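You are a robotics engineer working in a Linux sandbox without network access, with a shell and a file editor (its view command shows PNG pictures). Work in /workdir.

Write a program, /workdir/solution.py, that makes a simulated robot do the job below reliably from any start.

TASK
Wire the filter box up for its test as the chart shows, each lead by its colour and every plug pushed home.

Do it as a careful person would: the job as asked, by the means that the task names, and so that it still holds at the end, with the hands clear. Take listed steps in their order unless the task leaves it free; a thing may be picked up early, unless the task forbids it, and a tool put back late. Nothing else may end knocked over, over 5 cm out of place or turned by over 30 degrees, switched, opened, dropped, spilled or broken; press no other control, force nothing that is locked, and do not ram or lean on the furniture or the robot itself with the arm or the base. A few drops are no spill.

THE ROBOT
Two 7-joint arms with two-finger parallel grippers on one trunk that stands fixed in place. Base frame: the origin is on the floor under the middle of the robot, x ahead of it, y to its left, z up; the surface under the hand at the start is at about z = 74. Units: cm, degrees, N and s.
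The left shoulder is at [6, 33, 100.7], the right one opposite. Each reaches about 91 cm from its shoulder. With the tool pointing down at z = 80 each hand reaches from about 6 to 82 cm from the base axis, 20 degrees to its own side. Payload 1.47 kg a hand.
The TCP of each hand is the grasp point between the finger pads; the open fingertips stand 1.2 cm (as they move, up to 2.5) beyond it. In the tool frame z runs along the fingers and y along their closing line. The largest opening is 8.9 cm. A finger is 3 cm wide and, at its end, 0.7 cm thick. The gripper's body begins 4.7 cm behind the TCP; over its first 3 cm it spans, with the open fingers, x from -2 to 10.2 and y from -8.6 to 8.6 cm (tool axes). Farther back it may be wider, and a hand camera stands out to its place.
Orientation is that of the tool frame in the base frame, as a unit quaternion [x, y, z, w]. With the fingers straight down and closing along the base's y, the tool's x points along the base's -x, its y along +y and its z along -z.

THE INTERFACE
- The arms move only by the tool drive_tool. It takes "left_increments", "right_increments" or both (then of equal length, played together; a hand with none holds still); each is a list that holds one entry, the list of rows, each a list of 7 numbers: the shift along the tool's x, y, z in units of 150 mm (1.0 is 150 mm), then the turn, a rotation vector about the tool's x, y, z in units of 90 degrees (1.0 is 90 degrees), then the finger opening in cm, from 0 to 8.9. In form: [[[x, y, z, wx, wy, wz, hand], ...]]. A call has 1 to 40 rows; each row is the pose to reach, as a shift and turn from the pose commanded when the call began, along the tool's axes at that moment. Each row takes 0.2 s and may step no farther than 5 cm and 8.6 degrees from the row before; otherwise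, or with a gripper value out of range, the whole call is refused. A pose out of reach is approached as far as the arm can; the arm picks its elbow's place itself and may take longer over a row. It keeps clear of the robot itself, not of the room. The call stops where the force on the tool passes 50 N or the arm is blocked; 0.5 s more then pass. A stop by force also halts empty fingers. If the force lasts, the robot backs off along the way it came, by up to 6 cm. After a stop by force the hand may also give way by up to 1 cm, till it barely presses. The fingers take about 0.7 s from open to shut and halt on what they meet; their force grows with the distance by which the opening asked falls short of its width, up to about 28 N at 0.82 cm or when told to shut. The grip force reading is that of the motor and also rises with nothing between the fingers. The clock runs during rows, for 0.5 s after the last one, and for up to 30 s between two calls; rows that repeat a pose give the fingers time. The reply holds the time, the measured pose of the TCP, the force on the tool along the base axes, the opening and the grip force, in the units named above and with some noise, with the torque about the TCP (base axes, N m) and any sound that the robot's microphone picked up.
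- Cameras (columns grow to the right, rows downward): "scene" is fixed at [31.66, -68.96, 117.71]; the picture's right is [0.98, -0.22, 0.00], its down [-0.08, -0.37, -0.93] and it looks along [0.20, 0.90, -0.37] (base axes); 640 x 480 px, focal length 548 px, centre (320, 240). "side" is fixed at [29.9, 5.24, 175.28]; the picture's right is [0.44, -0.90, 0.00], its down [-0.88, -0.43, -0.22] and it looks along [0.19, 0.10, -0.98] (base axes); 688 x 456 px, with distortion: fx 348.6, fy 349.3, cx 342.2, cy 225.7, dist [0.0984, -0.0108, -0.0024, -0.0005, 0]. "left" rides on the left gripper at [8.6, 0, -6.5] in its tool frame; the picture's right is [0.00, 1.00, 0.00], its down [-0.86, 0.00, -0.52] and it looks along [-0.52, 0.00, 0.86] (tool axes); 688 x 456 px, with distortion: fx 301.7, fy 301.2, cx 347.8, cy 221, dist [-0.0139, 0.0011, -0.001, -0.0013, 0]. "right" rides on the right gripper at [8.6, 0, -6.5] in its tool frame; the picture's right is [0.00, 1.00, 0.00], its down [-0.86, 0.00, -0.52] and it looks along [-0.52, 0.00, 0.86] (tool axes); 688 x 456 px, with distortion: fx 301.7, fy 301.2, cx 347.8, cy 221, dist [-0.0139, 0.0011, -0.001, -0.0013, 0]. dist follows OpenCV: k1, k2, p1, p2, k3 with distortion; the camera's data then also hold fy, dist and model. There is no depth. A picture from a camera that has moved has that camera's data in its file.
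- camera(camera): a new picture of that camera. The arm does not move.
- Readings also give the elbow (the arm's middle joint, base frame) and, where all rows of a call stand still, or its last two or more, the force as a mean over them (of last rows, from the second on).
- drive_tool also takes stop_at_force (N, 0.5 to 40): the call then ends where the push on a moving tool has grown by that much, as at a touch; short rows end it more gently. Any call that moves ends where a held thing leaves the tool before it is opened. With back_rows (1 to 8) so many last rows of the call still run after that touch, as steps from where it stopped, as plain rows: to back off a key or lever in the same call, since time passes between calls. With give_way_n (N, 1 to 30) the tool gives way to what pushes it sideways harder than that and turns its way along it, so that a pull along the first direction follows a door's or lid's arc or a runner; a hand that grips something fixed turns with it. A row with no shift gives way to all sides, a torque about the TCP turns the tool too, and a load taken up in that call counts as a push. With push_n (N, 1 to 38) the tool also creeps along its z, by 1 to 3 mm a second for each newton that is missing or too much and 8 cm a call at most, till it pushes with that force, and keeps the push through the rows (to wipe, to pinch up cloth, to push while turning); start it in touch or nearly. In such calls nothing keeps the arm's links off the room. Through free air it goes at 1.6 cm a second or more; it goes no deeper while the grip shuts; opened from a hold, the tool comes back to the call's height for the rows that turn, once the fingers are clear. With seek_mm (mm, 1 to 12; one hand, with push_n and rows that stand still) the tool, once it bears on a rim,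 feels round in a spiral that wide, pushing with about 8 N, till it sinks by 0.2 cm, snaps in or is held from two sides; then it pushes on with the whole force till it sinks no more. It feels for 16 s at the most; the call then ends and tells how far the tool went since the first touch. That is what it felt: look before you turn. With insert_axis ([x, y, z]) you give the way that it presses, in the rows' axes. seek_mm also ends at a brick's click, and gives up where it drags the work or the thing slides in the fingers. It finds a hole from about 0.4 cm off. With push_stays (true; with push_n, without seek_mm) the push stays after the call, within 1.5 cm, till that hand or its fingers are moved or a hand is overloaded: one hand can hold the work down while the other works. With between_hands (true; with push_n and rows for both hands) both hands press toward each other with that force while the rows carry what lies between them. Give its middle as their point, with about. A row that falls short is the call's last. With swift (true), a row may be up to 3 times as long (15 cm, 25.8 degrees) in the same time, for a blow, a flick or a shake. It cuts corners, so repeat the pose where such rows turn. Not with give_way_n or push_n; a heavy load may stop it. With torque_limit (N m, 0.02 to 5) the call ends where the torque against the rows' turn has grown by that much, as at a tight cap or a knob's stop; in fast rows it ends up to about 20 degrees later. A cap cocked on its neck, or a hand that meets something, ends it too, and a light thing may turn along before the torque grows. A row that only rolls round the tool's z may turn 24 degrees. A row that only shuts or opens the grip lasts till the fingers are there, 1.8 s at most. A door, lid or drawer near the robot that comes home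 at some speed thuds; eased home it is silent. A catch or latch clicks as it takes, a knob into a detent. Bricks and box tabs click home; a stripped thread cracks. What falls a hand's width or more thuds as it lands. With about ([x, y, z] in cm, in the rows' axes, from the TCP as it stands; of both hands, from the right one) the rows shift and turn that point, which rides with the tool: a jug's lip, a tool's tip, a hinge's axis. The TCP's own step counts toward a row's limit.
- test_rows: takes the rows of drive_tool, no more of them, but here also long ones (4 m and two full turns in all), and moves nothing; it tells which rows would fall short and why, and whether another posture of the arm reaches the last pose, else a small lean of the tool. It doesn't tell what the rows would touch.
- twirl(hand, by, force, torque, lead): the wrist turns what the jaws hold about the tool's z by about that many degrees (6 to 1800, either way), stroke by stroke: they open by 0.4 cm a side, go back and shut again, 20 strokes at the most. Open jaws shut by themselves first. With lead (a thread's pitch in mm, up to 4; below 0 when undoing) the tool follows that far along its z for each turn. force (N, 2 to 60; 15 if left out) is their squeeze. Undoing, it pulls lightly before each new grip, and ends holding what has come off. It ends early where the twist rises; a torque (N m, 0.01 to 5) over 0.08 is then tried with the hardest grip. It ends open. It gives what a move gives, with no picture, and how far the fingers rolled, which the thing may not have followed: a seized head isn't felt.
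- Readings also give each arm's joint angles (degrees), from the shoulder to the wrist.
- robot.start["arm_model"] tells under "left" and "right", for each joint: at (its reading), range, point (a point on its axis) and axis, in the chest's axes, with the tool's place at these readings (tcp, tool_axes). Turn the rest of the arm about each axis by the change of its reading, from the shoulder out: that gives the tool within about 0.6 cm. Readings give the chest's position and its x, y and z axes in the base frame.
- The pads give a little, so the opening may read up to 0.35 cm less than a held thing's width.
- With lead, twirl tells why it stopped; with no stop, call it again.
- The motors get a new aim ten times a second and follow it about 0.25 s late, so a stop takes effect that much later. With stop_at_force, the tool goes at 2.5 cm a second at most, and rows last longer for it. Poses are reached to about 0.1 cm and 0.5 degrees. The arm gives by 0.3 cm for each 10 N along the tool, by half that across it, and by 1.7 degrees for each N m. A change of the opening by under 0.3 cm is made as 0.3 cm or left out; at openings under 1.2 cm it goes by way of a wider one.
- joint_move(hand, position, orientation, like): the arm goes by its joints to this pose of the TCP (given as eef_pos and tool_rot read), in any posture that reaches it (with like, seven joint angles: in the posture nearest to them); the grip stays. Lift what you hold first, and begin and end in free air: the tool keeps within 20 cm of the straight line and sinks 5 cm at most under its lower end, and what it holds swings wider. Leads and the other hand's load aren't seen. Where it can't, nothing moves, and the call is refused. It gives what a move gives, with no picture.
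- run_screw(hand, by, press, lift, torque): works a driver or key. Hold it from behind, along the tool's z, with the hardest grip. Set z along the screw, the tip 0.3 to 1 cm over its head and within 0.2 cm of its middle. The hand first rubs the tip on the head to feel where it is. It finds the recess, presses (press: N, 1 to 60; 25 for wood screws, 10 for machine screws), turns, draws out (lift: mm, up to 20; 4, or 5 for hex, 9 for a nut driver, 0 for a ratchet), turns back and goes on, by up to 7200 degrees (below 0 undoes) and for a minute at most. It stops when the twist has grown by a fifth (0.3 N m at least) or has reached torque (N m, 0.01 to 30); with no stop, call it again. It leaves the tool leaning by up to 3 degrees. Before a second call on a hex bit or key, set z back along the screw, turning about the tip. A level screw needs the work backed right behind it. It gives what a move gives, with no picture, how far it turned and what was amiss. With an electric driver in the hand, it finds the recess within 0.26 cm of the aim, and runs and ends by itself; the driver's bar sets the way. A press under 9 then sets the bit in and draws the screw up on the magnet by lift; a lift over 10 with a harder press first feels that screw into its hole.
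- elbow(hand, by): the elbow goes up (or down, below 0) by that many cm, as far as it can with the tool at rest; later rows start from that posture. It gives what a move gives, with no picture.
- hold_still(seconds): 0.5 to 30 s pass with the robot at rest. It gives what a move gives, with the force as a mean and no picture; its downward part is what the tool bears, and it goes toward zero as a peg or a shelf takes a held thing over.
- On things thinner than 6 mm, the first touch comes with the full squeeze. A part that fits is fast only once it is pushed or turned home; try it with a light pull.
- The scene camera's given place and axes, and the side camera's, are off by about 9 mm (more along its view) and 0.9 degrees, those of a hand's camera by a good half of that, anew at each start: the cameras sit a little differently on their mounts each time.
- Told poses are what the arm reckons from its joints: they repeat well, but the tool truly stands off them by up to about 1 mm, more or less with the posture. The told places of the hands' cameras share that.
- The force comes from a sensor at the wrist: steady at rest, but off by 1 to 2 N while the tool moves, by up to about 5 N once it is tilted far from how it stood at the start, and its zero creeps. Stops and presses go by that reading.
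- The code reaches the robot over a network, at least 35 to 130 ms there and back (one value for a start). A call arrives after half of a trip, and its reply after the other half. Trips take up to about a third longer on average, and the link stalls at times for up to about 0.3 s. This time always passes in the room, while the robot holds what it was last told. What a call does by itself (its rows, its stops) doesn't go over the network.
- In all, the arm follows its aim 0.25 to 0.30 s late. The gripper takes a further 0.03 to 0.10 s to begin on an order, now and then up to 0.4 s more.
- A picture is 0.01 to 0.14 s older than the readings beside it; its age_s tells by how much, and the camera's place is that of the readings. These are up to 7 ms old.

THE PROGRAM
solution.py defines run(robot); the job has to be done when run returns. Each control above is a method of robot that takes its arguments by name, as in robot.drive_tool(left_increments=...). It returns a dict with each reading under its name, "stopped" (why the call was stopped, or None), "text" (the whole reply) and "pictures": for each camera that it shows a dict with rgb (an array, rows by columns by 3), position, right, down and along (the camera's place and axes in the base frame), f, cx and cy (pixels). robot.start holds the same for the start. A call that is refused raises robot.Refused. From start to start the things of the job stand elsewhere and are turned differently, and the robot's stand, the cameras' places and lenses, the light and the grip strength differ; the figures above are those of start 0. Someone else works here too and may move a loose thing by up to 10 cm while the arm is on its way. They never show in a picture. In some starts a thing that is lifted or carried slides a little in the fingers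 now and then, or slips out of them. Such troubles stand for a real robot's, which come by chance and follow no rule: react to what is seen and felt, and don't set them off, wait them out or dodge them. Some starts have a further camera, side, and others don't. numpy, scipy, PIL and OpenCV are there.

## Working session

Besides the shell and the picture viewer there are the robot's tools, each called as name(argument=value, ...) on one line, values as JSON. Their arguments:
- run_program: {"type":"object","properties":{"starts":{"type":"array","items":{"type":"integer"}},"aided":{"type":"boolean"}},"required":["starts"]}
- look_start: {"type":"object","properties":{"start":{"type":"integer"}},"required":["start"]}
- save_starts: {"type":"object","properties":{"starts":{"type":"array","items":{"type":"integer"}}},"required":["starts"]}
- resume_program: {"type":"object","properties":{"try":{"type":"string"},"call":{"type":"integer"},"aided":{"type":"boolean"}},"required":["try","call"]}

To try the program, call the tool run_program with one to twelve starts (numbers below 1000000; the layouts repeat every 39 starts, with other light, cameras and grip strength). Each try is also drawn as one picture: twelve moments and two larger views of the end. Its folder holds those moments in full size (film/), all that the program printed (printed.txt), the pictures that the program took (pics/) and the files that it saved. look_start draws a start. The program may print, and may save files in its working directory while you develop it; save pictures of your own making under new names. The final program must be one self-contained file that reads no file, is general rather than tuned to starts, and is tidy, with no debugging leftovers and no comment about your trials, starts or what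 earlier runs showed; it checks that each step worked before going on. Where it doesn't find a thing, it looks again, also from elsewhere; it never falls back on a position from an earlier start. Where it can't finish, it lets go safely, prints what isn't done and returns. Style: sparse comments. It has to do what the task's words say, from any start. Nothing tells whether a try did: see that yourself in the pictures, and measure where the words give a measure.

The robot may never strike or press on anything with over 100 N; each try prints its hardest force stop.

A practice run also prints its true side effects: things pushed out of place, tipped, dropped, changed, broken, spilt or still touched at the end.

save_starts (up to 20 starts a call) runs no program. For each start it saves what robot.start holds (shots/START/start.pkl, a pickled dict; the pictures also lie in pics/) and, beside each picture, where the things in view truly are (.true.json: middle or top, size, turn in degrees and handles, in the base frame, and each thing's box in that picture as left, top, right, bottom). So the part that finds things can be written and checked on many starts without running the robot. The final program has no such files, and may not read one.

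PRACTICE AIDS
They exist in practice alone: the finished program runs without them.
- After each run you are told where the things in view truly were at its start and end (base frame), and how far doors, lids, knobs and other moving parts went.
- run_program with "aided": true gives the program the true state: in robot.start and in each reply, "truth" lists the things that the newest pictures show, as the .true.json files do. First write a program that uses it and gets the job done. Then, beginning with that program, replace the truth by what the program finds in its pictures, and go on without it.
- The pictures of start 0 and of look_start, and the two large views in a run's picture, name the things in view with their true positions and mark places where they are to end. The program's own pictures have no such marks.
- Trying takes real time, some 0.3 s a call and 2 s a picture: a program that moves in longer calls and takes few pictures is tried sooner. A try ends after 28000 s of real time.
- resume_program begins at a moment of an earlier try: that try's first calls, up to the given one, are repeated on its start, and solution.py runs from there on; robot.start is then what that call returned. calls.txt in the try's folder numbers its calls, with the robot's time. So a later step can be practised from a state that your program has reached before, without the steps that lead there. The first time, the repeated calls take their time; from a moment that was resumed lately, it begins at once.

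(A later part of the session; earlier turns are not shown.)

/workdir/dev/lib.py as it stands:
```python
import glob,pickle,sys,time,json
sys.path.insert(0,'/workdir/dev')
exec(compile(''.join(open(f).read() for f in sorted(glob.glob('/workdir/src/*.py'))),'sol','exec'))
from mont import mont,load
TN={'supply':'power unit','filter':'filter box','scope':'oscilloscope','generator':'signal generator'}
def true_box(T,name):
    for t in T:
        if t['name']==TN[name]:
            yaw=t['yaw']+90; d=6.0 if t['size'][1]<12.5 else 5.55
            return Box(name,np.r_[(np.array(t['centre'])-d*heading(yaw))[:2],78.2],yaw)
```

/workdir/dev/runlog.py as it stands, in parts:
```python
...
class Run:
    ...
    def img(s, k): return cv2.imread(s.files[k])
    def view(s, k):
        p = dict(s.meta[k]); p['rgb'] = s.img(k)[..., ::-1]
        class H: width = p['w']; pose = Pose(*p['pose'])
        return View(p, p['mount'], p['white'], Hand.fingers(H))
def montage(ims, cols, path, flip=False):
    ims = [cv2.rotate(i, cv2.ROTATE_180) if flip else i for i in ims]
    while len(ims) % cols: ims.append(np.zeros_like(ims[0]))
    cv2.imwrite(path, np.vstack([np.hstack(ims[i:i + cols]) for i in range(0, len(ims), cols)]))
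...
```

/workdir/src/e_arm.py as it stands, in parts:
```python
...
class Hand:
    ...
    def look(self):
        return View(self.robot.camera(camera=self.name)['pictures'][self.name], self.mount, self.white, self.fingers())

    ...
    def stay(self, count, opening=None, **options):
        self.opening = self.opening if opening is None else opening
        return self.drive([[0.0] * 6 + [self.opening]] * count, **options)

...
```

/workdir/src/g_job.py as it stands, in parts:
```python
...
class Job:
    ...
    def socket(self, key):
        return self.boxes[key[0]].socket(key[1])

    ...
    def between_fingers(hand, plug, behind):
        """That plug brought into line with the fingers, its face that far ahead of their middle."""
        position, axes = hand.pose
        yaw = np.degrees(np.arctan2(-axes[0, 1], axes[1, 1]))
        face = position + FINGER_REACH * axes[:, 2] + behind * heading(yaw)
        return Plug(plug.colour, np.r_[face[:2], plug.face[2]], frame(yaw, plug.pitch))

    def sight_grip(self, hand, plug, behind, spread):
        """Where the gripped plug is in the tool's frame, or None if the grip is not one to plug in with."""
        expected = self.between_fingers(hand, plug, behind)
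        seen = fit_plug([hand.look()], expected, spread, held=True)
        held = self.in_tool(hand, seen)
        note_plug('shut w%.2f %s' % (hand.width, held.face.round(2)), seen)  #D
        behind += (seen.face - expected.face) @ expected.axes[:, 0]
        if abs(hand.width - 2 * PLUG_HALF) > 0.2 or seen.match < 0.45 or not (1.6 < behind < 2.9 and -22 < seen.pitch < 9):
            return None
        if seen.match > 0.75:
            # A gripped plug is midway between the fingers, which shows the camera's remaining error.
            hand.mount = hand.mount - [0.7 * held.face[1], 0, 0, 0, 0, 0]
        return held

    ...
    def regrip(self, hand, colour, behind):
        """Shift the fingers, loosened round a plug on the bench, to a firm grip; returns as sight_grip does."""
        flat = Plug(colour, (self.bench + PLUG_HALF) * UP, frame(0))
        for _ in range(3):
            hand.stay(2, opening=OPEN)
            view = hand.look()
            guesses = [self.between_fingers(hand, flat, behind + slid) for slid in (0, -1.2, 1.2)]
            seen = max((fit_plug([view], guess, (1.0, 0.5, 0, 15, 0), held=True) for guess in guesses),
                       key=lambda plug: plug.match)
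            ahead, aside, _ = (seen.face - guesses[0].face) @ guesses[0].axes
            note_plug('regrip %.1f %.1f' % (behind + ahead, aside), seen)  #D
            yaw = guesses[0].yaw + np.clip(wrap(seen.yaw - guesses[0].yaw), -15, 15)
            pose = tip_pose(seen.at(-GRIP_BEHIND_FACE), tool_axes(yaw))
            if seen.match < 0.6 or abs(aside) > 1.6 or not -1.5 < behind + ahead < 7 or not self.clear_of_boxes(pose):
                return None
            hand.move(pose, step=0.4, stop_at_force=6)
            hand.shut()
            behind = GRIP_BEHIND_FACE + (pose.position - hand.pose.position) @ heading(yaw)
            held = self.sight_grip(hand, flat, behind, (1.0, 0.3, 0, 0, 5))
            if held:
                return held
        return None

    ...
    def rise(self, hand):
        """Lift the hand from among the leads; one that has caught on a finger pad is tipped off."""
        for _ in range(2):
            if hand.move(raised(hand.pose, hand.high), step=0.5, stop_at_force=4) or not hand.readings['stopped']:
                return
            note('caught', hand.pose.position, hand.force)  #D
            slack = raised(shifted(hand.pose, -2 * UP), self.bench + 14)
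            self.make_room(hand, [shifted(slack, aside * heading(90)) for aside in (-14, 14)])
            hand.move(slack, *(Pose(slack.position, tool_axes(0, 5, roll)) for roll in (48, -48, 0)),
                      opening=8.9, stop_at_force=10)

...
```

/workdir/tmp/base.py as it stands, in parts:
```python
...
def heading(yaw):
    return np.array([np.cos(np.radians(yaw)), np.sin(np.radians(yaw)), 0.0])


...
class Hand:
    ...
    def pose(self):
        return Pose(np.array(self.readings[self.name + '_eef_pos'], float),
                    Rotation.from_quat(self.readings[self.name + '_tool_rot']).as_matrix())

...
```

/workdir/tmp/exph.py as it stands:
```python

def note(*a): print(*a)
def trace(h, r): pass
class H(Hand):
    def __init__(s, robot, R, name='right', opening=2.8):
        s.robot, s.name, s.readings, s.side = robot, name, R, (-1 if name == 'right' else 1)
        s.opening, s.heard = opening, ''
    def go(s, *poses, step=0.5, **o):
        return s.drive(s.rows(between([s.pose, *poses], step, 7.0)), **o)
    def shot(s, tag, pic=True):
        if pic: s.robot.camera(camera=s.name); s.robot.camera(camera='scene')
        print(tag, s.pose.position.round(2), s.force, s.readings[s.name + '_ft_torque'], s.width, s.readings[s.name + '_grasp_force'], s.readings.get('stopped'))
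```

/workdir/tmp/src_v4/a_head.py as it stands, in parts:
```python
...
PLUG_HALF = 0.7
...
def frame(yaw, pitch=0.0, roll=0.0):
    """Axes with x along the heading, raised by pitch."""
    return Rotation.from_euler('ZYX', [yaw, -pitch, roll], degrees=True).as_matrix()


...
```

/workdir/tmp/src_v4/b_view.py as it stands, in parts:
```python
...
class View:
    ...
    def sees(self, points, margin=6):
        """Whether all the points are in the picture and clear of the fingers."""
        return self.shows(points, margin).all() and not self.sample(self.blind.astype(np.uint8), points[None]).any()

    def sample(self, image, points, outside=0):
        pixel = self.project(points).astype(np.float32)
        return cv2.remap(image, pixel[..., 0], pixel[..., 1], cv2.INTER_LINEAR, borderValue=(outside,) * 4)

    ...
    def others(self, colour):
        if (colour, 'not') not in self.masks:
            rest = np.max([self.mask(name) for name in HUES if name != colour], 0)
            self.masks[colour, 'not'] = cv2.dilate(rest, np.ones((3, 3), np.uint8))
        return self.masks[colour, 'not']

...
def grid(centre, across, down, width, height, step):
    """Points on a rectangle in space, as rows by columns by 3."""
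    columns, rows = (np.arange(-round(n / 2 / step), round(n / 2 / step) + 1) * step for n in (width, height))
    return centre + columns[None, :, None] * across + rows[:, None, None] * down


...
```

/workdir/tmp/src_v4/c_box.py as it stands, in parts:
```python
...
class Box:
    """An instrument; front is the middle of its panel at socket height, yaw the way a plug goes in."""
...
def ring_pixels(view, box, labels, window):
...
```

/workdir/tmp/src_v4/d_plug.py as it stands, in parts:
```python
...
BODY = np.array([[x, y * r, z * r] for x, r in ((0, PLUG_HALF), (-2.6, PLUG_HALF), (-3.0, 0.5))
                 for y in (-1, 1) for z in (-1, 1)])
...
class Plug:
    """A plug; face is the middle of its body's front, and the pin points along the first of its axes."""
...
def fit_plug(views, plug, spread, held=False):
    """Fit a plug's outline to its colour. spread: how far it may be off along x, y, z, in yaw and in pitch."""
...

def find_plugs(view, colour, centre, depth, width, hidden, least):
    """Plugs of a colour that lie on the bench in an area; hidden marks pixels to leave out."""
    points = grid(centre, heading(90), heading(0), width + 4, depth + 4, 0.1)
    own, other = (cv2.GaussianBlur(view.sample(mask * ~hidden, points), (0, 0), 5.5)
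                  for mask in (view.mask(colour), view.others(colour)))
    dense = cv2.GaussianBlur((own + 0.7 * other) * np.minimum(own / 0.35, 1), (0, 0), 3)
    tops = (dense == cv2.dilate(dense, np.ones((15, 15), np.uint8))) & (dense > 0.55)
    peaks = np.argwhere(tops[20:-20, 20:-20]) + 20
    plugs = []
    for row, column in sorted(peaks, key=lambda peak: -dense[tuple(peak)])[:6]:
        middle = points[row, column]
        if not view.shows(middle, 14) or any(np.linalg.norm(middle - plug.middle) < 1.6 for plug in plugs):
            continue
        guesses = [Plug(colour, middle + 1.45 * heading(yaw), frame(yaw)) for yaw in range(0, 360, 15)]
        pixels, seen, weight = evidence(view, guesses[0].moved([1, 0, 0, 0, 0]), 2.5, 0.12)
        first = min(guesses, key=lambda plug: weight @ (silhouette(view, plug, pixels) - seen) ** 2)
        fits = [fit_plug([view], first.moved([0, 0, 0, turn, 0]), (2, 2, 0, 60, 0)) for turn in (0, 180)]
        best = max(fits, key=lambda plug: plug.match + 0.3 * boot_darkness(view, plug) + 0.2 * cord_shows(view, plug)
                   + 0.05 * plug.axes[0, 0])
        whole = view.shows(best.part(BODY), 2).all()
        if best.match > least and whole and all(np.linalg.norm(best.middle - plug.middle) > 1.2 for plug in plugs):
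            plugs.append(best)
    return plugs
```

```bash
cd /workdir && python - <<'EOF'
def sub(path, a, b):
    s = open(path).read(); assert s.count(a) == 1, (path, a, s.count(a)); open(path, 'w').write(s.replace(a, b))
sub('src/d_plug.py', """def find_plugs(view""", """def overlaid(view, plug):
    \"\"\"Whether another lead lies on a plug's body.\"\"\"
    top = grid(plug.middle + PLUG_HALF * plug.axes[:, 2], plug.axes[:, 0], plug.axes[:, 1], 2.6, 1.0, 0.1)
    return view.sample(view.others(plug.colour), top).mean() > 0.1


def find_plugs(view""")
f = 'src/g_job.py'
sub(f, """        expected = self.between_fingers(hand, plug, behind)
        seen = fit_plug([hand.look()], expected, spread, held=True)
""", """        view, expected = hand.look(), self.between_fingers(hand, plug, behind)
        seen = fit_plug([view], expected, spread, held=True)
""")
sub(f, """        if abs(hand.width - 2 * PLUG_HALF) > 0.2 or seen.match < 0.45 or not (1.6 < behind < 2.9 and -22 < seen.pitch < 9):
            return None
""", """        square = abs(hand.width - 2 * PLUG_HALF) < 0.2 and 1.6 < behind < 2.9 and -22 < seen.pitch < 9
        if not square or seen.match < 0.45 or overlaid(view, seen):
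            return None
""")
sub(f, """        for _ in range(3):
            hand.stay(2, opening=OPEN)""", """        for _ in range(2):
            hand.stay(2, opening=OPEN)""")
EOF
bash dev/build.sh
```

```text
built
```

run_program(starts=[395,9,18,23,25,28,29,30,33,34,37], aided=true)

```text
start 395: the program ran to its end; ended at 468 s after 270 calls; force stops 0; side effects: none; picture: runs/026_start395/film.png
truly, at the start (base frame, cm): red lead middle [40.4, 12.9, 74.3]; red plug middle [51.2, 19.5, 74.7], turned -75.0 degrees; red plug middle [53.0, 12.6, 74.7], turned -75.0 degrees; yellow lead middle [41.9, -11.1, 74.4]; yellow plug middle [50.5, -2.0, 74.7], turned -64.0 degrees; yellow plug middle [54.9, -8.0, 74.7], turned -62.0 degrees; green lead middle [34.4, -13.0, 74.3]; green plug middle [46.9, -10.7, 74.7], turned -95.0 degrees; green plug middle [46.6, -17.7, 74.7], turned -94.0 degrees; blue lead middle [37.0, -26.1, 74.3]; blue plug middle [49.7, -24.1, 74.7], turned -97.0 degrees; blue plug middle [48.9, -31.2, 74.7], turned -97.0 degrees; power unit middle [67.6, 17.1, 78.2], turned -90.0 degrees; filter box middle [68.0, 4.0, 77.7], turned -90.0 degrees; oscilloscope middle [67.5, -14.0, 80.7], turned -90.0 degrees; signal generator middle [67.5, -32.5, 78.7], turned -90.0 degrees
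truly, at the end (base frame, cm): red lead middle [48.6, 12.5, 76.2]; red plug middle [60.2, 17.1, 78.3], turned -90.0 degrees; red plug middle [60.7, 8.8, 78.2], turned -90.0 degrees; yellow lead middle [48.9, -2.2, 76.0]; yellow plug middle [60.9, 4.0, 78.2], turned -90.0 degrees; yellow plug middle [60.9, -8.4, 78.2], turned -90.0 degrees; green lead middle [50.7, -14.7, 76.5]; green plug middle [60.9, -0.8, 78.2], turned -90.0 degrees; green plug middle [60.9, -28.5, 78.2], turned -90.0 degrees; blue lead middle [49.1, -27.4, 76.0]; blue plug middle [60.9, -19.6, 78.2], turned -90.0 degrees; blue plug middle [60.8, -35.5, 78.2], turned -90.0 degrees; signal generator middle [67.6, -32.5, 78.7], turned -90.0 degrees; filter box middle [68.1, 4.0, 77.7], turned -90.0 degrees; oscilloscope middle [67.6, -14.0, 80.7], turned -90.0 degrees; power unit middle [67.7, 17.1, 78.2], turned -90.0 degrees
END {'==': 8, 'press gap': 7, 'seek': 2}

start 9: the program ran to its end; ended at 496 s after 279 calls; force stops 0; side effects: none; picture: runs/026_start9/film.png
truly, at the start (base frame, cm): red lead middle [37.0, 29.0, 74.3]; red plug middle [48.9, 33.5, 74.7], turned -86.0 degrees; red plug middle [49.4, 26.4, 74.7], turned -86.0 degrees; yellow lead middle [32.2, 13.0, 74.4]; yellow plug middle [43.1, 20.7, 74.7], turned -69.0 degrees; yellow plug middle [44.5, 13.9, 74.7], turned -70.0 degrees; green lead middle [34.0, 5.5, 74.4]; green plug middle [46.7, 7.5, 74.7], turned -97.0 degrees; green plug middle [45.9, 0.3, 74.7], turned -99.0 degrees; blue lead middle [24.9, -10.3, 74.0]; blue plug middle [37.7, -10.3, 74.7], turned -106.0 degrees; blue plug middle [35.7, -17.2, 74.7], turned -106.0 degrees; oscilloscope middle [62.6, 1.0, 80.7], turned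 -90.0 degrees; signal generator middle [62.5, -17.5, 78.7], turned -90.0 degrees; power unit middle [60.9, 33.5, 78.2], turned -77.0 degrees; filter box middle [63.0, 19.0, 77.7], turned -90.0 degrees
truly, at the end (base frame, cm): red lead middle [42.9, 26.3, 76.1]; red plug middle [53.8, 31.8, 78.2], turned -77.0 degrees; red plug middle [55.7, 23.8, 78.2], turned -90.0 degrees; yellow lead middle [43.8, 12.5, 76.1]; yellow plug middle [55.9, 19.0, 78.2], turned -90.0 degrees; yellow plug middle [55.8, 6.6, 78.2], turned -90.0 degrees; green lead middle [45.8, 0.3, 76.2]; green plug middle [55.9, 14.2, 78.2], turned -90.0 degrees; green plug middle [55.9, -13.5, 78.2], turned -90.0 degrees; blue lead middle [44.1, -12.7, 76.0]; blue plug middle [55.8, -4.6, 78.2], turned -90.0 degrees; blue plug middle [55.9, -20.5, 78.2], turned -90.0 degrees; power unit middle [61.0, 33.5, 78.2], turned -77.0 degrees; signal generator middle [62.6, -17.5, 78.7], turned -90.0 degrees; filter box middle [63.1, 19.0, 77.7], turned -90.0 degrees; oscilloscope middle [62.6, 1.0, 80.7], turned -90.0 degrees
END {'==': 9, 'drag ': 1, 'part ': 1, 'press gap': 7, 'regrip': 1, 'seek': 1}

start 18: the program ran to its end; ended at 480 s after 269 calls; force stops 0; side effects: none; picture: runs/026_start18/film.png
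truly, at the start (base frame, cm): red lead middle [43.8, 29.0, 74.3]; red plug middle [55.7, 33.4, 74.7], turned -86.0 degrees; red plug middle [56.1, 26.2, 74.7], turned -86.0 degrees; yellow lead middle [46.3, 15.3, 74.3]; yellow plug middle [58.7, 18.6, 74.7], turned -91.0 degrees; yellow plug middle [58.6, 11.4, 74.7], turned -91.0 degrees; green lead middle [44.6, -4.0, 74.3]; green plug middle [57.1, -0.6, 74.7], turned -91.0 degrees; green plug middle [57.0, -7.8, 74.7], turned -91.0 degrees; blue lead middle [41.4, -14.7, 74.3]; blue plug middle [54.0, -12.3, 74.7], turned -95.0 degrees; blue plug middle [53.4, -19.5, 74.7], turned -95.0 degrees; oscilloscope middle [72.5, 1.0, 80.7], turned -90.0 degrees; signal generator middle [72.5, -17.5, 78.7], turned -90.0 degrees; power unit middle [73.0, 31.5, 78.2], turned -90.0 degrees
truly, at the end (base frame, cm): red lead middle [53.8, 27.3, 76.1]; red plug middle [65.7, 31.5, 78.2], turned -90.0 degrees; red plug middle [65.7, 23.9, 78.2], turned -90.0 degrees; yellow lead middle [53.9, 12.7, 76.0]; yellow plug middle [65.9, 19.1, 78.2], turned -90.0 degrees; yellow plug middle [65.8, 6.6, 78.2], turned -90.0 degrees; green lead middle [55.7, 0.4, 76.5]; green plug middle [65.9, 14.2, 78.2], turned -90.0 degrees; green plug middle [65.9, -13.5, 78.2], turned -90.0 degrees; blue lead middle [54.1, -12.6, 76.0]; blue plug middle [65.9, -4.6, 78.2], turned -90.0 degrees; blue plug middle [65.9, -20.5, 78.2], turned -90.0 degrees; signal generator middle [72.6, -17.5, 78.7], turned -90.0 degrees; filter box middle [73.1, 19.1, 77.7], turned -90.0 degrees; oscilloscope middle [72.6, 1.0, 80.7], turned -90.0 degrees; power unit middle [73.1, 31.5, 78.2], turned -90.0 degrees
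END {'==': 8, 'TRUTH moved': 2, 'press gap': 7, 'no hole': 2, 'lost box': 1, 'BOX MOVED': 1, 'seek': 3}

start 23: the program ran to its end; ended at 482 s after 278 calls; force stops 0; side effects: none; picture: runs/026_start23/film.png
truly, at the start (base frame, cm): red lead middle [44.6, 25.9, 74.3]; red plug middle [57.3, 26.6, 74.7], turned -103.0 degrees; red plug middle [55.6, 19.6, 74.7], turned -103.0 degrees; yellow lead middle [49.0, 11.8, 74.3]; yellow plug middle [61.7, 9.4, 74.7], turned -117.0 degrees; yellow plug middle [58.4, 3.0, 74.7], turned -117.0 degrees; green lead middle [48.6, -8.5, 74.3]; green plug middle [60.9, -4.6, 74.7], turned -89.0 degrees; green plug middle [61.1, -11.8, 74.7], turned -89.0 degrees; blue lead middle [48.7, -24.8, 74.3]; blue plug middle [61.4, -22.6, 74.7], turned -96.0 degrees; blue plug middle [60.6, -29.8, 74.7], turned -96.0 degrees
truly, at the end (base frame, cm): red lead middle [52.6, 15.6, 76.1]; red plug middle [63.0, 21.7, 78.2], turned -82.0 degrees; red plug middle [65.7, 13.8, 78.2], turned -90.0 degrees; yellow lead middle [53.9, 2.6, 76.0]; yellow plug middle [65.9, 9.0, 78.2], turned -90.0 degrees; yellow plug middle [65.9, -3.4, 78.2], turned -90.0 degrees; green lead middle [55.7, -9.7, 76.4]; green plug middle [65.9, 4.2, 78.2], turned -90.0 degrees; green plug middle [65.9, -23.5, 78.2], turned -90.0 degrees; blue lead middle [54.1, -22.4, 76.0]; blue plug middle [65.9, -14.6, 78.2], turned -90.0 degrees; blue plug middle [65.9, -30.5, 78.2], turned -90.0 degrees; power unit middle [70.3, 22.7, 78.2], turned -82.0 degrees; signal generator middle [72.6, -27.5, 78.7], turned -90.0 degrees; filter box middle [73.1, 9.0, 77.7], turned -90.0 degrees; oscilloscope middle [72.6, -9.0, 80.7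], turned -90.0 degrees
END {'==': 8, 'drag ': 1, 'press gap': 7, 'regrip': 1, 'seek': 2}

start 25: the program ran to its end; ended at 470 s after 265 calls; force stops 0; side effects: none; picture: runs/026_start25/film.png
truly, at the start (base frame, cm): red lead middle [36.3, 28.3, 74.3]; red plug middle [48.2, 32.8, 74.7], turned -86.0 degrees; red plug middle [48.7, 25.6, 74.7], turned -86.0 degrees; yellow lead middle [35.4, 17.2, 74.3]; yellow plug middle [48.1, 18.8, 74.7], turned -99.0 degrees; yellow plug middle [47.0, 11.7, 74.7], turned -99.0 degrees; green lead middle [33.8, -0.9, 74.3]; green plug middle [46.1, 3.1, 74.7], turned -88.0 degrees; green plug middle [46.3, -4.1, 74.7], turned -88.0 degrees; blue lead middle [38.2, -15.6, 74.3]; blue plug middle [49.3, -8.9, 74.7], turned -75.0 degrees; blue plug middle [51.1, -15.9, 74.7], turned -75.0 degrees; oscilloscope middle [62.6, 6.0, 80.7], turned -90.0 degrees; signal generator middle [62.3, -13.3, 78.7], turned -90.0 degrees; filter box middle [63.0, 24.0, 77.7], turned -90.0 degrees; power unit middle [63.0, 36.5, 78.2], turned -90.0 degrees
truly, at the end (base frame, cm): red lead middle [43.8, 32.3, 76.1]; red plug middle [55.7, 36.5, 78.2], turned -90.0 degrees; red plug middle [55.7, 28.8, 78.2], turned -90.0 degrees; yellow lead middle [43.9, 17.6, 76.0]; yellow plug middle [55.9, 24.0, 78.2], turned -90.0 degrees; yellow plug middle [55.9, 11.6, 78.2], turned -90.0 degrees; green lead middle [46.0, 5.1, 76.2]; green plug middle [55.9, 19.2, 78.2], turned -90.0 degrees; green plug middle [55.8, -9.3, 78.2], turned -90.0 degrees; blue lead middle [44.0, -7.9, 76.1]; blue plug middle [55.8, 0.4, 78.2], turned -90.0 degrees; blue plug middle [55.7, -16.3, 78.2], turned -90.0 degrees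; signal generator middle [62.5, -13.4, 78.7], turned -90.0 degrees; filter box middle [63.1, 24.0, 77.7], turned -90.0 degrees; oscilloscope middle [62.6, 6.0, 80.7], turned -90.0 degrees; power unit middle [63.1, 36.5, 78.2], turned -90.0 degrees
END {'==': 8, 'drag ': 1, 'press gap': 7, 'regrip': 1, 'seek': 1}

start 28: the program ran to its end; ended at 447 s after 255 calls; force stops 0; side effects: none; picture: runs/026_start28/film.png
truly, at the start (base frame, cm): red lead middle [47.7, 22.8, 74.3]; red plug middle [60.3, 24.0, 74.7], turned -101.0 degrees; red plug middle [58.9, 16.9, 74.7], turned -101.0 degrees; yellow lead middle [45.0, 9.6, 74.3]; yellow plug middle [57.9, 10.3, 74.7], turned -103.0 degrees; yellow plug middle [56.2, 3.2, 74.7], turned -103.0 degrees; green lead middle [48.9, -11.1, 74.3]; green plug middle [61.6, -8.7, 74.7], turned -95.0 degrees; green plug middle [60.9, -15.8, 74.7], turned -95.0 degrees; blue lead middle [39.3, -20.8, 74.3]; blue plug middle [52.1, -19.0, 74.7], turned -98.0 degrees; blue plug middle [51.1, -26.1, 74.7], turned -98.0 degrees; power unit middle [71.6, 22.9, 78.2], turned -84.0 degrees; signal generator middle [72.5, -27.5, 78.7], turned -90.0 degrees; filter box middle [73.0, 9.0, 77.7], turned -90.0 degrees; oscilloscope middle [72.5, -9.0, 80.7], turned -90.0 degrees
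truly, at the end (base frame, cm): red lead middle [53.1, 16.6, 76.2]; red plug middle [64.2, 22.2, 78.2], turned -84.0 degrees; red plug middle [65.7, 13.8, 78.2], turned -90.0 degrees; yellow lead middle [53.9, 2.5, 76.0]; yellow plug middle [65.9, 9.0, 78.2], turned -90.0 degrees; yellow plug middle [65.9, -3.4, 78.2], turned -90.0 degrees; green lead middle [55.7, -9.6, 76.5]; green plug middle [65.9, 4.2, 78.2], turned -90.0 degrees; green plug middle [65.9, -23.5, 78.2], turned -90.0 degrees; blue lead middle [54.1, -22.2, 76.0]; blue plug middle [65.9, -14.6, 78.2], turned -90.0 degrees; blue plug middle [65.9, -30.5, 78.2], turned -90.0 degrees; signal generator middle [72.6, -27.5, 78.7], turned -90.0 degrees; power unit middle [71.6, 22.9, 78.2], turned -84.0 degrees; filter box middle [73.1, 9.0, 77.7], turned -90.0 degrees; oscilloscope middle [72.6, -9.0, 80.7], turned -90.0 degrees
END {'==': 8, 'press gap': 7, 'seek': 2}

start 29: the program ran to its end; ended at 478 s after 264 calls; force stops 0; side effects: none; picture: runs/026_start29/film.png
truly, at the start (base frame, cm): red lead middle [39.4, 26.6, 74.3]; red plug middle [51.5, 23.1, 74.7], turned -123.0 degrees; red plug middle [47.7, 17.0, 74.7], turned -123.0 degrees; yellow lead middle [43.9, 5.6, 74.3]; yellow plug middle [55.0, 12.2, 74.7], turned -76.0 degrees; yellow plug middle [56.7, 5.2, 74.7], turned -76.0 degrees; green lead middle [38.1, -16.1, 74.3]; green plug middle [49.9, -10.2, 74.7], turned -76.0 degrees; green plug middle [50.5, -17.2, 74.7], turned -80.0 degrees; blue lead middle [40.2, -27.0, 74.3]; blue plug middle [53.0, -27.7, 74.7], turned -110.0 degrees; blue plug middle [50.7, -34.6, 74.7], turned -112.0 degrees; power unit middle [66.5, 22.2, 78.2],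 turned -89.0 degrees; filter box middle [68.0, 9.0, 77.7], turned -90.0 degrees; oscilloscope middle [67.5, -9.0, 80.7], turned -90.0 degrees
truly, at the end (base frame, cm): red lead middle [48.0, 16.9, 76.1]; red plug middle [59.0, 22.1, 78.2], turned -89.0 degrees; red plug middle [60.7, 13.8, 78.2], turned -90.0 degrees; yellow lead middle [48.9, 2.3, 75.9]; yellow plug middle [60.9, 9.0, 78.2], turned -90.0 degrees; yellow plug middle [60.9, -3.4, 78.2], turned -90.0 degrees; green lead middle [50.2, -9.2, 76.1]; green plug middle [60.9, 4.2, 78.2], turned -90.0 degrees; green plug middle [59.9, -23.4, 78.2], turned -94.0 degrees; blue lead middle [48.3, -22.0, 76.1]; blue plug middle [60.8, -14.6, 78.2], turned -90.0 degrees; blue plug middle [59.4, -30.4, 78.2], turned -94.0 degrees; signal generator middle [66.4, -27.8, 78.7], turned -93.0 degrees; power unit middle [66.5, 22.2, 78.2], turned -89.0 degrees; filter box middle [68.1, 9.0, 77.7], turned -90.0 degrees; oscilloscope middle [67.6, -9.0, 80.7], turned -90.0 degrees
END {'==': 8, 'press gap': 7, 'seek': 2}

start 30: the program ran to its end; ended at 487 s after 272 calls; force stops 0; side effects: none; picture: runs/026_start30/film.png
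truly, at the start (base frame, cm): red lead middle [36.4, 21.1, 74.3]; red plug middle [48.5, 24.9, 74.7], turned -89.0 degrees; red plug middle [48.6, 17.7, 74.7], turned -89.0 degrees; yellow lead middle [38.9, 9.0, 74.3]; yellow plug middle [51.8, 9.0, 74.7], turned -106.0 degrees; yellow plug middle [49.8, 2.1, 74.7], turned -106.0 degrees; green lead middle [33.2, -9.0, 74.3]; green plug middle [45.5, -6.1, 74.7], turned -90.0 degrees; green plug middle [45.5, -13.3, 74.7], turned -90.0 degrees; blue lead middle [26.3, -23.9, 74.2]; blue plug middle [35.1, -14.4, 74.7], turned -59.0 degrees; blue plug middle [38.8, -20.6, 74.7], turned -59.0 degrees; power unit middle [61.5, 27.3, 78.2], turned -85.0 degrees; filter box middle [63.0, 14.0, 77.7], turned -90.0 degrees; oscilloscope middle [62.5, -4.0, 80.7], turned -90.0 degrees; signal generator middle [62.5, -22.5, 78.7], turned -90.0 degrees
truly, at the end (base frame, cm): red lead middle [43.1, 21.4, 76.2]; red plug middle [54.1, 26.7, 78.2], turned -85.0 degrees; red plug middle [55.7, 18.8, 78.2], turned -90.0 degrees; yellow lead middle [43.9, 7.6, 75.9]; yellow plug middle [55.9, 14.0, 78.2], turned -90.0 degrees; yellow plug middle [55.9, 1.6, 78.2], turned -90.0 degrees; green lead middle [45.8, -4.4, 76.2]; green plug middle [55.9, 9.2, 78.2], turned -90.0 degrees; green plug middle [55.9, -18.5, 78.2], turned -91.0 degrees; blue lead middle [44.0, -17.3, 76.1]; blue plug middle [55.8, -9.6, 78.2], turned -90.0 degrees; blue plug middle [55.8, -25.5, 78.2], turned -90.0 degrees; power unit middle [61.5, 27.3, 78.2], turned -85.0 degrees; signal generator middle [62.6, -22.5, 78.7], turned -90.0 degrees; filter box middle [63.1, 14.0, 77.7], turned -90.0 degrees; oscilloscope middle [62.6, -4.0, 80.7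], turned -90.0 degrees
END {'==': 8, 'press gap': 7, 'seek': 2}

start 33: the program ran to its end; ended at 456 s after 266 calls; force stops 0; side effects: none; picture: runs/026_start33/film.png
truly, at the start (base frame, cm): red lead middle [26.8, 11.1, 74.3]; red plug middle [38.4, 16.1, 74.7], turned -83.0 degrees; red plug middle [39.3, 9.0, 74.7], turned -83.0 degrees; yellow lead middle [31.1, -6.6, 74.3]; yellow plug middle [43.6, -3.6, 74.7], turned -92.0 degrees; yellow plug middle [43.3, -10.8, 74.7], turned -92.0 degrees; green lead middle [32.8, -23.4, 74.3]; green plug middle [43.1, -15.6, 74.7], turned -69.0 degrees; green plug middle [45.6, -22.4, 74.7], turned -69.0 degrees; blue lead middle [30.2, -34.9, 74.3]; blue plug middle [42.5, -31.0, 74.7], turned -88.0 degrees; blue plug middle [42.7, -38.2, 74.7], turned -88.0 degrees; signal generator middle [56.6, -32.8, 78.7], turned -89.0 degrees; oscilloscope middle [57.5, -14.0, 80.7], turned -90.0 degrees; power unit middle [58.0, 16.5, 78.2], turned -90.0 degrees; filter box middle [58.0, 4.0, 77.7], turned -90.0 degrees
truly, at the end (base frame, cm): red lead middle [38.7, 12.3, 76.2]; red plug middle [50.6, 16.5, 78.3], turned -90.0 degrees; red plug middle [50.7, 8.8, 78.2], turned -90.0 degrees; yellow lead middle [38.9, -2.3, 76.0]; yellow plug middle [50.9, 4.0, 78.2], turned -90.0 degrees; yellow plug middle [50.9, -8.4, 78.2], turned -90.0 degrees; green lead middle [40.9, -14.8, 76.2]; green plug middle [50.9, -0.8, 78.2], turned -90.0 degrees; green plug middle [50.9, -28.6, 78.2], turned -90.0 degrees; blue lead middle [39.1, -27.7, 76.1]; blue plug middle [50.9, -19.6, 78.2], turned -90.0 degrees; blue plug middle [50.9, -35.6, 78.2], turned -90.0 degrees; signal generator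 middle [57.6, -32.6, 78.7], turned -90.0 degrees; filter box middle [58.1, 4.0, 77.7], turned -90.0 degrees; oscilloscope middle [57.6, -14.0, 80.7], turned -90.0 degrees; power unit middle [58.0, 16.5, 78.2], turned -90.0 degrees
END {'==': 8, 'TRUTH moved': 2, 'press gap': 7, 'seek': 3}

start 34: the program ran to its end; ended at 465 s after 255 calls; force stops 0; side effects: none; picture: runs/026_start34/film.png
truly, at the start (base frame, cm): red lead middle [40.6, 32.5, 74.3]; red plug middle [52.8, 35.8, 74.7], turned -91.0 degrees; red plug middle [52.7, 28.6, 74.7], turned -91.0 degrees; yellow lead middle [44.7, 18.7, 74.3]; yellow plug middle [57.5, 20.5, 74.7], turned -98.0 degrees; yellow plug middle [56.5, 13.4, 74.7], turned -98.0 degrees; green lead middle [42.3, 2.0, 74.3]; green plug middle [54.5, 6.2, 74.7], turned -87.0 degrees; green plug middle [54.9, -1.0, 74.7], turned -87.0 degrees; blue lead middle [43.7, -22.8, 74.3]; blue plug middle [53.2, -14.1, 74.7], turned -63.0 degrees; blue plug middle [56.4, -20.5, 74.7], turned -63.0 degrees; power unit middle [65.5, 37.1, 78.2], turned -89.0 degrees; filter box middle [68.0, 24.0, 77.7], turned -90.0 degrees; oscilloscope middle [67.6, 6.0, 80.7], turned -90.0 degrees; signal generator middle [67.5, -12.5, 78.7], turned -90.0 degrees
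truly, at the end (base frame, cm): red lead middle [47.7, 31.4, 76.1]; red plug middle [58.2, 36.9, 78.2], turned -88.0 degrees; red plug middle [60.7, 28.8, 78.2], turned -90.0 degrees; yellow lead middle [48.9, 17.7, 76.0]; yellow plug middle [60.9, 24.0, 78.2], turned -90.0 degrees; yellow plug middle [60.8, 11.6, 78.2], turned -90.0 degrees; green lead middle [50.8, 5.4, 76.2]; green plug middle [60.9, 19.2, 78.2], turned -90.0 degrees; green plug middle [60.9, -8.5, 78.2], turned -90.0 degrees; blue lead middle [49.0, -7.4, 76.1]; blue plug middle [60.8, 0.4, 78.2], turned -90.0 degrees; blue plug middle [60.8, -15.5, 78.2], turned -90.0 degrees; power unit middle [65.7, 37.1, 78.2], turned -88.0 degrees; signal generator middle [67.6, -12.5, 78.7], turned -90.0 degrees; filter box middle [68.1, 24.0, 77.7], turned -90.0 degrees; oscilloscope middle [67.6, 6.0, 80.7], turned -90.0 degrees
END {'==': 8, 'press gap': 7, 'seek': 1}

start 37: the program ran to its end; ended at 461 s after 253 calls; force stops 0; side effects: none; picture: runs/026_start37/film.png
truly, at the start (base frame, cm): red lead middle [30.9, 16.7, 74.3]; red plug middle [42.3, 22.1, 74.7], turned -81.0 degrees; red plug middle [43.4, 15.0, 74.7], turned -81.0 degrees; yellow lead middle [34.3, 7.2, 74.3]; yellow plug middle [46.8, 10.4, 74.7], turned -92.0 degrees; yellow plug middle [46.6, 3.2, 74.7], turned -92.0 degrees; green lead middle [38.9, -16.5, 74.3]; green plug middle [48.4, -7.7, 74.7], turned -63.0 degrees; green plug middle [51.6, -14.1, 74.7], turned -63.0 degrees; blue lead middle [38.4, -32.1, 74.3]; blue plug middle [47.7, -23.1, 74.7], turned -62.0 degrees; blue plug middle [51.1, -29.5, 74.7], turned -62.0 degrees; power unit middle [60.3, 26.9, 78.2], turned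 -89.0 degrees; filter box middle [63.0, 14.0, 77.7], turned -90.0 degrees; oscilloscope middle [62.5, -4.0, 80.7], turned -90.0 degrees; signal generator middle [62.5, -22.5, 78.7], turned -90.0 degrees
truly, at the end (base frame, cm): red lead middle [42.5, 21.3, 76.2]; red plug middle [52.9, 26.8, 78.3], turned -89.0 degrees; red plug middle [55.7, 18.8, 78.2], turned -90.0 degrees; yellow lead middle [43.9, 8.0, 76.0]; yellow plug middle [55.9, 14.0, 78.2], turned -90.0 degrees; yellow plug middle [55.8, 1.6, 78.2], turned -90.0 degrees; green lead middle [45.8, -4.6, 76.1]; green plug middle [55.9, 9.2, 78.2], turned -89.0 degrees; green plug middle [55.9, -18.4, 78.2], turned -90.0 degrees; blue lead middle [44.0, -17.6, 76.1]; blue plug middle [55.9, -9.6, 78.2], turned -90.0 degrees; blue plug middle [55.8, -25.4, 78.2], turned -90.0 degrees; power unit middle [60.4, 26.9, 78.2], turned -89.0 degrees; signal generator middle [62.6, -22.5, 78.7], turned -90.0 degrees; filter box middle [63.1, 14.0, 77.7], turned -90.0 degrees; oscilloscope middle [62.6, -4.0, 80.7], turned -90.0 degrees
END {'==': 8, 'press gap': 7, 'seek': 2}
```

```bash
cd /workdir && grep -n "TRUTH moved" runs/026_start18/notes.txt runs/026_start33/notes.txt; grep -B10 -A28 -m1 "TRUTH moved" runs/026_start18/notes.txt | grep -v -E "rank|hands" | cut -c1-190
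```

```text
runs/026_start18/notes.txt:99:[221|36] TRUTH moved filter box [-1.9  0.1  0. ] -90.0 -91.0
runs/026_start18/notes.txt:120:[260|41] TRUTH moved filter box [2. 0. 0.] -91.0 -90.0
runs/026_start33/notes.txt:48:[120|25] TRUTH moved signal generator [0.4 0.  0. ] -90.0 -89.0
runs/026_start33/notes.txt:165:[381|54] TRUTH moved signal generator [0.2 0.1 0. ] -88.0 -90.0
[200|34] loose r(57,33,4) r(57,26,4) y(60,19,15) g(58,0,41)
[200|34] hover [60.   19.03 74.86] y15 p0.0 m0.92 err [-0.05  0.03  0.16] 0 tilt 90
[200|34] grip c0.0 turn 0 open 2.8 behind 1.9 screened 0 firm 1
[204|34] down [-0.07  0.02 -0.07] [ 0.1 -0.1  0.2]
[206|35] shut w1.40 [-1.88  0.01  2.76] [59.91 19.09 74.91] y15 p-2.6 m0.87 err [-0.15  0.02  0.21] 0 tilt 90
[212|35] carry True [ 0.2 -0.3  0.1] 1.4
[212|36] held [0.01 0.01 0.03] [61.99 18.96 78.29] y0 p-0.0 m0.82 err [-0.21  0.06  0.29] 0 tilt 93
[212|36] hole -0.10 -0.06 score 0.96
[216|36] mouth True 0.24 [-1.16  0.05 -0.06] [-4.4 -0.1  0.5]
[219|36] push 1.09 [-0.31 -0.   -0.02] [ 3.6 -0.7 -2.4] 
[221|36] TRUTH moved filter box [-1.9  0.1  0. ] -90.0 -91.0
[221|37] held [-0.02  0.02 -0.06] [62.   19.11 78.44] y0 p-0.8 m0.80 err [-0.2   0.01  0.24] 0 tilt 92
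[221|37] no hole
[226|37] carry True [ 0.3 -0.3  0. ] 1.4
[226|38] high look
[226|38] box filter [67.   18.99 78.36] 0.1 err [ 1.9  -0.21] 1.1
[231|38] carry True [ 0.1 -0.1  0.2] 1.4
[231|39] held [ 0.   -0.02  0.  ] [61.95 18.94 78.31] y0 p0.6 m0.81 err [-0.15  0.04  0.31] 0 tilt 93
[231|39] no hole
[235|39] carry True [ 0.3 -0.1 -0.2] 1.4
[235|40] lost box filter ['9V', 'OUT', 'IN'] [65.08 19.16 78.36]
[235|40] BOX MOVED
[235|40] box filter [65.09 19.16 78.36] -0.3 err [-0.02 -0.04] 0.7
[235|40] high look
[235|40] box filter [65.09 19.16 78.36] -0.3 err [-0.02 -0.04] 0.7
[240|40] carry True [0.2 0.1 0.3] 1.4
[240|41] held [0.01 0.03 0.05] [60.1  19.19 78.31] y0 p-0.5 m0.83 err [-0.2   0.    0.21] 0 tilt 92
[240|41] hole -0.07 0.03 score 0.95
[245|41] mouth False 0.16 [-1.24 -0.03 -0.04] [-1.2  0.7  0.6]
[251|41]   > l the left tool went since the first touch: [3.23, -0.04, 0.29] / stopped in row 3 (left hand): it sank and bears again, or is held from two sides; the commanded pose is now the
[251|41] seek 3.48 [ 2.08 -0.06  0.27] [ 0.  -0.6 -0.6] heard: snap
[260|41] TRUTH moved filter box [2. 0. 0.] -91.0 -90.0
[260|42] sock ('scope', 'CH A') True m0.88 gap -0.18 aside 0.02
[260|42] sock ('filter', 'OUT') True m0.91 gap -0.26 aside 0.01
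[260|42] loose r(57,34,4) r(58,26,4) g(58,0,42)
[260|42] == ('filter', '9V') red [57.6 26.4 74.9] 4 left ('filter', '9V')
[260|42] travel left [55. 26. 85.] as is 1.4 best 0.1 [  89.69  -19.38  -75.8   125.88  -31.63   48.24 -144.04]
```

```bash
cd /workdir && grep -E " (21[5-9]|22[01])\.[0-9] s" runs/026_start18/calls.txt; grep -h " cal " runs/026_start18/notes.txt | cut -c1-330; grep -h -E "\] (push|seek) " runs/026_*/notes.txt runs/023_*/notes.txt runs/01[789]_*/notes.txt | grep -v snap | cut -c1-150; grep -h -c -E "\] (push|seek) .*snap" runs/026_*/notes.txt runs/023_*/notes.txt runs/01[789]_*/notes.txt | paste -sd+ | bc
```

```text
128 216.6 s drive_tool
129 219.2 s drive_tool
130 221.0 s drive_tool
131 221.8 s drive_tool
132 221.8 s camera
[34|12] cal 69 [0.48 0.92 1.22] {'left': array([-0.11,  0.42, -0.26, -0.4 ,  0.41, -0.22]), 'right': array([-0.2 ,  0.03,  0.08, -0.16,  0.37, -0.23])} 74.15896140156619 [186.   188.51 182.65] [167.8  168.7  162.96]
[219|36] push 1.09 [-0.31 -0.   -0.02] [ 3.6 -0.7 -2.4] 
[277|42] push 0.93 [-0.47 -0.06 -0.01] [-0.1 -0.2 -0.3] 
[79|20] push 1.11 [-0.29 -0.03 -0.08] [-4.7 -0.3  0.1] 
[160|28] push 1.07 [-0.33 -0.04 -0.06] [-0.6  0.3 -1.4] 
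[335|53] seek 1.29 [-0.11 -0.06 -0.04] [ 2.7 -1.4 -2.4] 
[205|35] push 1.23 [-0.17  0.04 -0.24] [-0.3  0.6 -2.9] 
[369|52] seek 1.05 [-0.35  0.05  0.11] [ 3.1  1.5 -1.4] bash: bc: command not found
```

```bash
cd /workdir && grep -E -B3 -A7 "\] push [^h]*$" runs/026_*/notes.txt runs/023_*/notes.txt runs/01[789]_*/notes.txt | grep -v -E "sock|loose|rank|hands|travel" | sed 's/runs.//; s/.notes.txt//' | cut -c1-170
cat > tmp/exp4.py <<'EOF'
def run(robot):
    R = dict(robot.start)
    R.update(robot.hold_still(seconds=0.5))
    h = H(robot, R, 'left', 0.0)
    h.shot('start', False)
    h.stay(3, push_n=18, seek_mm=6, insert_axis=(heading(0) @ h.pose.axes).tolist()); h.shot('seek ' + h.heard, False)
EOF
cat tmp/base.py tmp/exph.py tmp/exp4.py > solution.py
```

```text
026_start18-[212|36] held [0.01 0.01 0.03] [61.99 18.96 78.29] y0 p-0.0 m0.82 err [-0.21  0.06  0.29] 0 tilt 93
026_start18-[212|36] hole -0.10 -0.06 score 0.96
026_start18-[216|36] mouth True 0.24 [-1.16  0.05 -0.06] [-4.4 -0.1  0.5]
026_start18:[219|36] push 1.09 [-0.31 -0.   -0.02] [ 3.6 -0.7 -2.4] 
026_start18-[221|36] TRUTH moved filter box [-1.9  0.1  0. ] -90.0 -91.0
026_start18-[221|37] held [-0.02  0.02 -0.06] [62.   19.11 78.44] y0 p-0.8 m0.80 err [-0.2   0.01  0.24] 0 tilt 92
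026_start18-[221|37] no hole
026_start18-[226|37] carry True [ 0.3 -0.3  0. ] 1.4
026_start18-[226|38] high look
026_start18-[226|38] box filter [67.   18.99 78.36] 0.1 err [ 1.9  -0.21] 1.1
026_start18-[231|38] carry True [ 0.1 -0.1  0.2] 1.4
--
026_start30-[270|42] held [0.   0.05 0.01] [52.03  9.31 78.12] y0 p-0.5 m0.87 err [-0.07  0.01  0.12] 0 tilt 92
026_start30-[270|42] hole 0.13 0.04 score 0.95
026_start30-[275|42] mouth True 0.25 [-1.15 -0.01 -0.03] [-3.6  1.4  1.2]
026_start30:[277|42] push 0.93 [-0.47 -0.06 -0.01] [-0.1 -0.2 -0.3] 
026_start30-[280|43] held [-0.01 -0.04 -0.02] [52.07  9.25 78.2 ] y0 p1.0 m0.87 err [-0.03  0.05  0.1 ] 0 tilt 93
026_start30-[280|43] hole 0.02 -0.02 score 0.95
026_start30-[285|43] mouth True 0.25 [-1.15 -0.02 -0.01] [-3.3 -0.1 -0.1]
026_start30-[289|43]   > l the left tool went since the first touch: [1.18, -0.06, 0.16] / stopped in row 3 (left hand): it sank and bears again, or is held from two side
026_start30-[289|43] seek 1.49 [ 0.09 -0.09  0.16] [-1.  -0.4 -0.4] heard: snap
--
026_start9-[72|20] held [0.01 0.09 0.03] [ 52.12 -20.58  78.23] y0 p0.7 m0.86 err [ 0.12 -0.08  0.03] 0 tilt 92
026_start9-[72|20] hole -0.05 0.03 score 0.95
026_start9-[76|20] mouth True 0.39 [-1.01 -0.02 -0.09] [-1.8 -1.  -3.3]
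026_start9:[79|20] push 1.11 [-0.29 -0.03 -0.08] [-4.7 -0.3  0.1] 
026_start9-[82|21] held [-0.01 -0.   -0.04] [ 51.95 -20.56  78.21] y0 p1.9 m0.86 err [ 0.05 -0.08  0.11] 0 tilt 93
026_start9-[82|21] hole -0.24 0.07 score 0.96
026_start9-[87|21] mouth True 0.27 [-1.13 -0.    0.  ] [-3.3 -0.9 -0.6]
026_start9-[90|21]   > r the right tool went since the first touch: [1.16, -0.06, 0.12] / stopped in row 3 (right hand): it sank and bears again, or is held from two side
026_start9-[90|21] seek 1.55 [ 0.15 -0.06  0.12] [-1.9 -0.6 -0.1] heard: snap
--
018_start36-[152|28] held [0.   0.01 0.01] [62.07  8.99 78.25] y0 p0.1 m0.84 err [0.07 0.01 0.05] 0 tilt 92
018_start36-[152|28] hole 0.08 0.03 score 0.96
018_start36-[157|28] mouth True 0.37 [-1.03  0.03 -0.05] [-1.7  0.8 -1.6]
018_start36:[160|28] push 1.07 [-0.33 -0.04 -0.06] [-0.6  0.3 -1.4] 
018_start36-[163|29] held [0.   0.01 0.01] [62.03  8.95 78.09] y0 p2.1 m0.84 err [0.03 0.05 0.09] 0 tilt 94
018_start36-[163|29] hole -0.08 0.05 score 0.96
018_start36-[168|29] mouth True 0.27 [-1.13 -0.02 -0.06] [-2.6 -0.7 -1.4]
018_start36-[171|29]   > l the left tool went since the first touch: [1.2, -0.04, 0.13] / stopped in row 3 (left hand): it sank and bears again, or is held from two sides
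018_start36-[171|29] seek 1.56 [ 0.16 -0.06  0.09] [-2.4 -0.2 -0.1] heard: snap
--
019_start397-[197|35] held [-0.    0.01 -0.01] [51.6  -3.87 78.22] y0 p-0.3 m0.80 err [-0.1  -0.09 -0.08] 0 tilt 91
019_start397-[197|35] hole -0.09 0.19 score 0.94
019_start397-[201|35] mouth True 0.34 [-1.06  0.03 -0.09] [-2.2  0.2 -0.4]
019_start397:[205|35] push 1.23 [-0.17  0.04 -0.24] [-0.3  0.6 -2.9] 
019_start397-[208|36] held [0.01 0.01 0.02] [51.57 -3.69 78.18] y0 p2.5 m0.80 err [-0.13 -0.11 -0.02] 0 tilt 94
019_start397-[208|36] hole 0.04 0.05 score 0.94
019_start397-[213|36] mouth True 0.43 [-0.97 -0.04 -0.1 ] [-0.3 -0.4  0.1]
019_start397-[216|36]   > r the right tool went since the first touch: [1.16, 0.07, 0.2] / stopped in row 3 (right hand): it sank and bears again, or is held from two sid
019_start397-[216|36] seek 2.02 [0.62 0.08 0.01] [-1.8  0.1 -1.2] heard: snap
```

resume_program(try="026_start18", call=129)

```text
start 18: the program ran to its end; ended at 228 s after 2 calls; force stops 0; side effects: rig yellow lead a is still touched; picture: runs/027_start18/film.png
truly, at the start (base frame, cm): red lead middle [43.8, 29.0, 74.3]; red plug middle [55.7, 33.4, 74.7], turned -86.0 degrees; red plug middle [56.1, 26.2, 74.7], turned -86.0 degrees; yellow lead middle [46.3, 15.3, 74.3]; yellow plug middle [58.7, 18.6, 74.7], turned -91.0 degrees; yellow plug middle [58.6, 11.4, 74.7], turned -91.0 degrees; green lead middle [44.6, -4.0, 74.3]; green plug middle [57.1, -0.6, 74.7], turned -91.0 degrees; green plug middle [57.0, -7.8, 74.7], turned -91.0 degrees; blue lead middle [41.4, -14.7, 74.3]; blue plug middle [54.0, -12.3, 74.7], turned -95.0 degrees; blue plug middle [53.4, -19.5, 74.7], turned -95.0 degrees; oscilloscope middle [72.5, 1.0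, 80.7], turned -90.0 degrees; signal generator middle [72.5, -17.5, 78.7], turned -90.0 degrees; power unit middle [73.0, 31.5, 78.2], turned -90.0 degrees
truly, at the end (base frame, cm): red lead middle [43.8, 29.0, 74.3]; red plug middle [55.7, 33.4, 74.7], turned -86.0 degrees; red plug middle [56.1, 26.2, 74.7], turned -86.0 degrees; yellow lead middle [53.8, 12.6, 76.0]; yellow plug middle [65.8, 19.1, 78.1], turned -90.0 degrees; yellow plug middle [65.8, 6.6, 78.2], turned -90.0 degrees; green lead middle [51.1, -12.3, 75.3]; green plug middle [57.4, -0.4, 74.7], turned -49.0 degrees; green plug middle [65.9, -13.5, 78.2], turned -90.0 degrees; blue lead middle [54.1, -12.8, 76.0]; blue plug middle [65.9, -4.6, 78.2], turned -90.0 degrees; blue plug middle [65.9, -20.5, 78.2], turned -90.0 degrees; filter box middle [73.1, 19.0, 77.7], turned -90.0 degrees; power unit middle [73.0, 31.5, 78.2], turned -90.0 degrees; oscilloscope middle [72.6, 1.0, 80.7], turned -90.0 degrees; signal generator middle [72.6, -17.5, 78.7], turned -90.0 degrees
start [64.03 18.97 80.44] [ 2.6 -0.6 -1.4] [-0.06, 0.19, -0.01] 1.4 27.4 None
seek heard: snap [64.33 19.11 80.49] [ 0.1 -0.4 -0.4] [0.01, 0.13, 0.01] 1.4 27.1 stopped in row 3 (left hand): it sank and bears again, or is held from two sides; the commanded pose is now the measured one
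```

```bash
cd /workdir/dev && cat > t7.py <<'EOF'
from runlog import *
r = Run('/workdir/runs/026_start18')
for k in (38, 40):
    v = r.view(k); box = Box('filter', [67, 18.99, 78.36], 0.1)
    for label, col in (('9V', 'red'), ('OUT', 'yellow'), ('IN', 'green')):
        pts = box.socket(label) + BODY * 1.2
        h = Plug(col, box.socket(label), frame(0)); f = fit_plug([v], h, (0.8, 0.3, 0.1, 0, 0))
        print(k, label, v.sees(pts), ring_pixels(v, box, [label], 2.0), round(f.match, 2), (f.face - h.face).round(1))
montage([r.img(37), r.img(38)], 2, '/workdir/tmp/m.png')
EOF
python t7.py
```

```text
38 9V True {} 0.0 [0. 0. 0.]
38 OUT True {} 0.65 [ 0.6 -0.3  0. ]
38 IN True {} 0.0 [0. 0. 0.]
40 9V True {} 0.0 [0. 0. 0.]
40 OUT True {} 0.67 [ 0.5 -0.3  0. ]
40 IN True {} 0.0 [0. 0. 0.]
```

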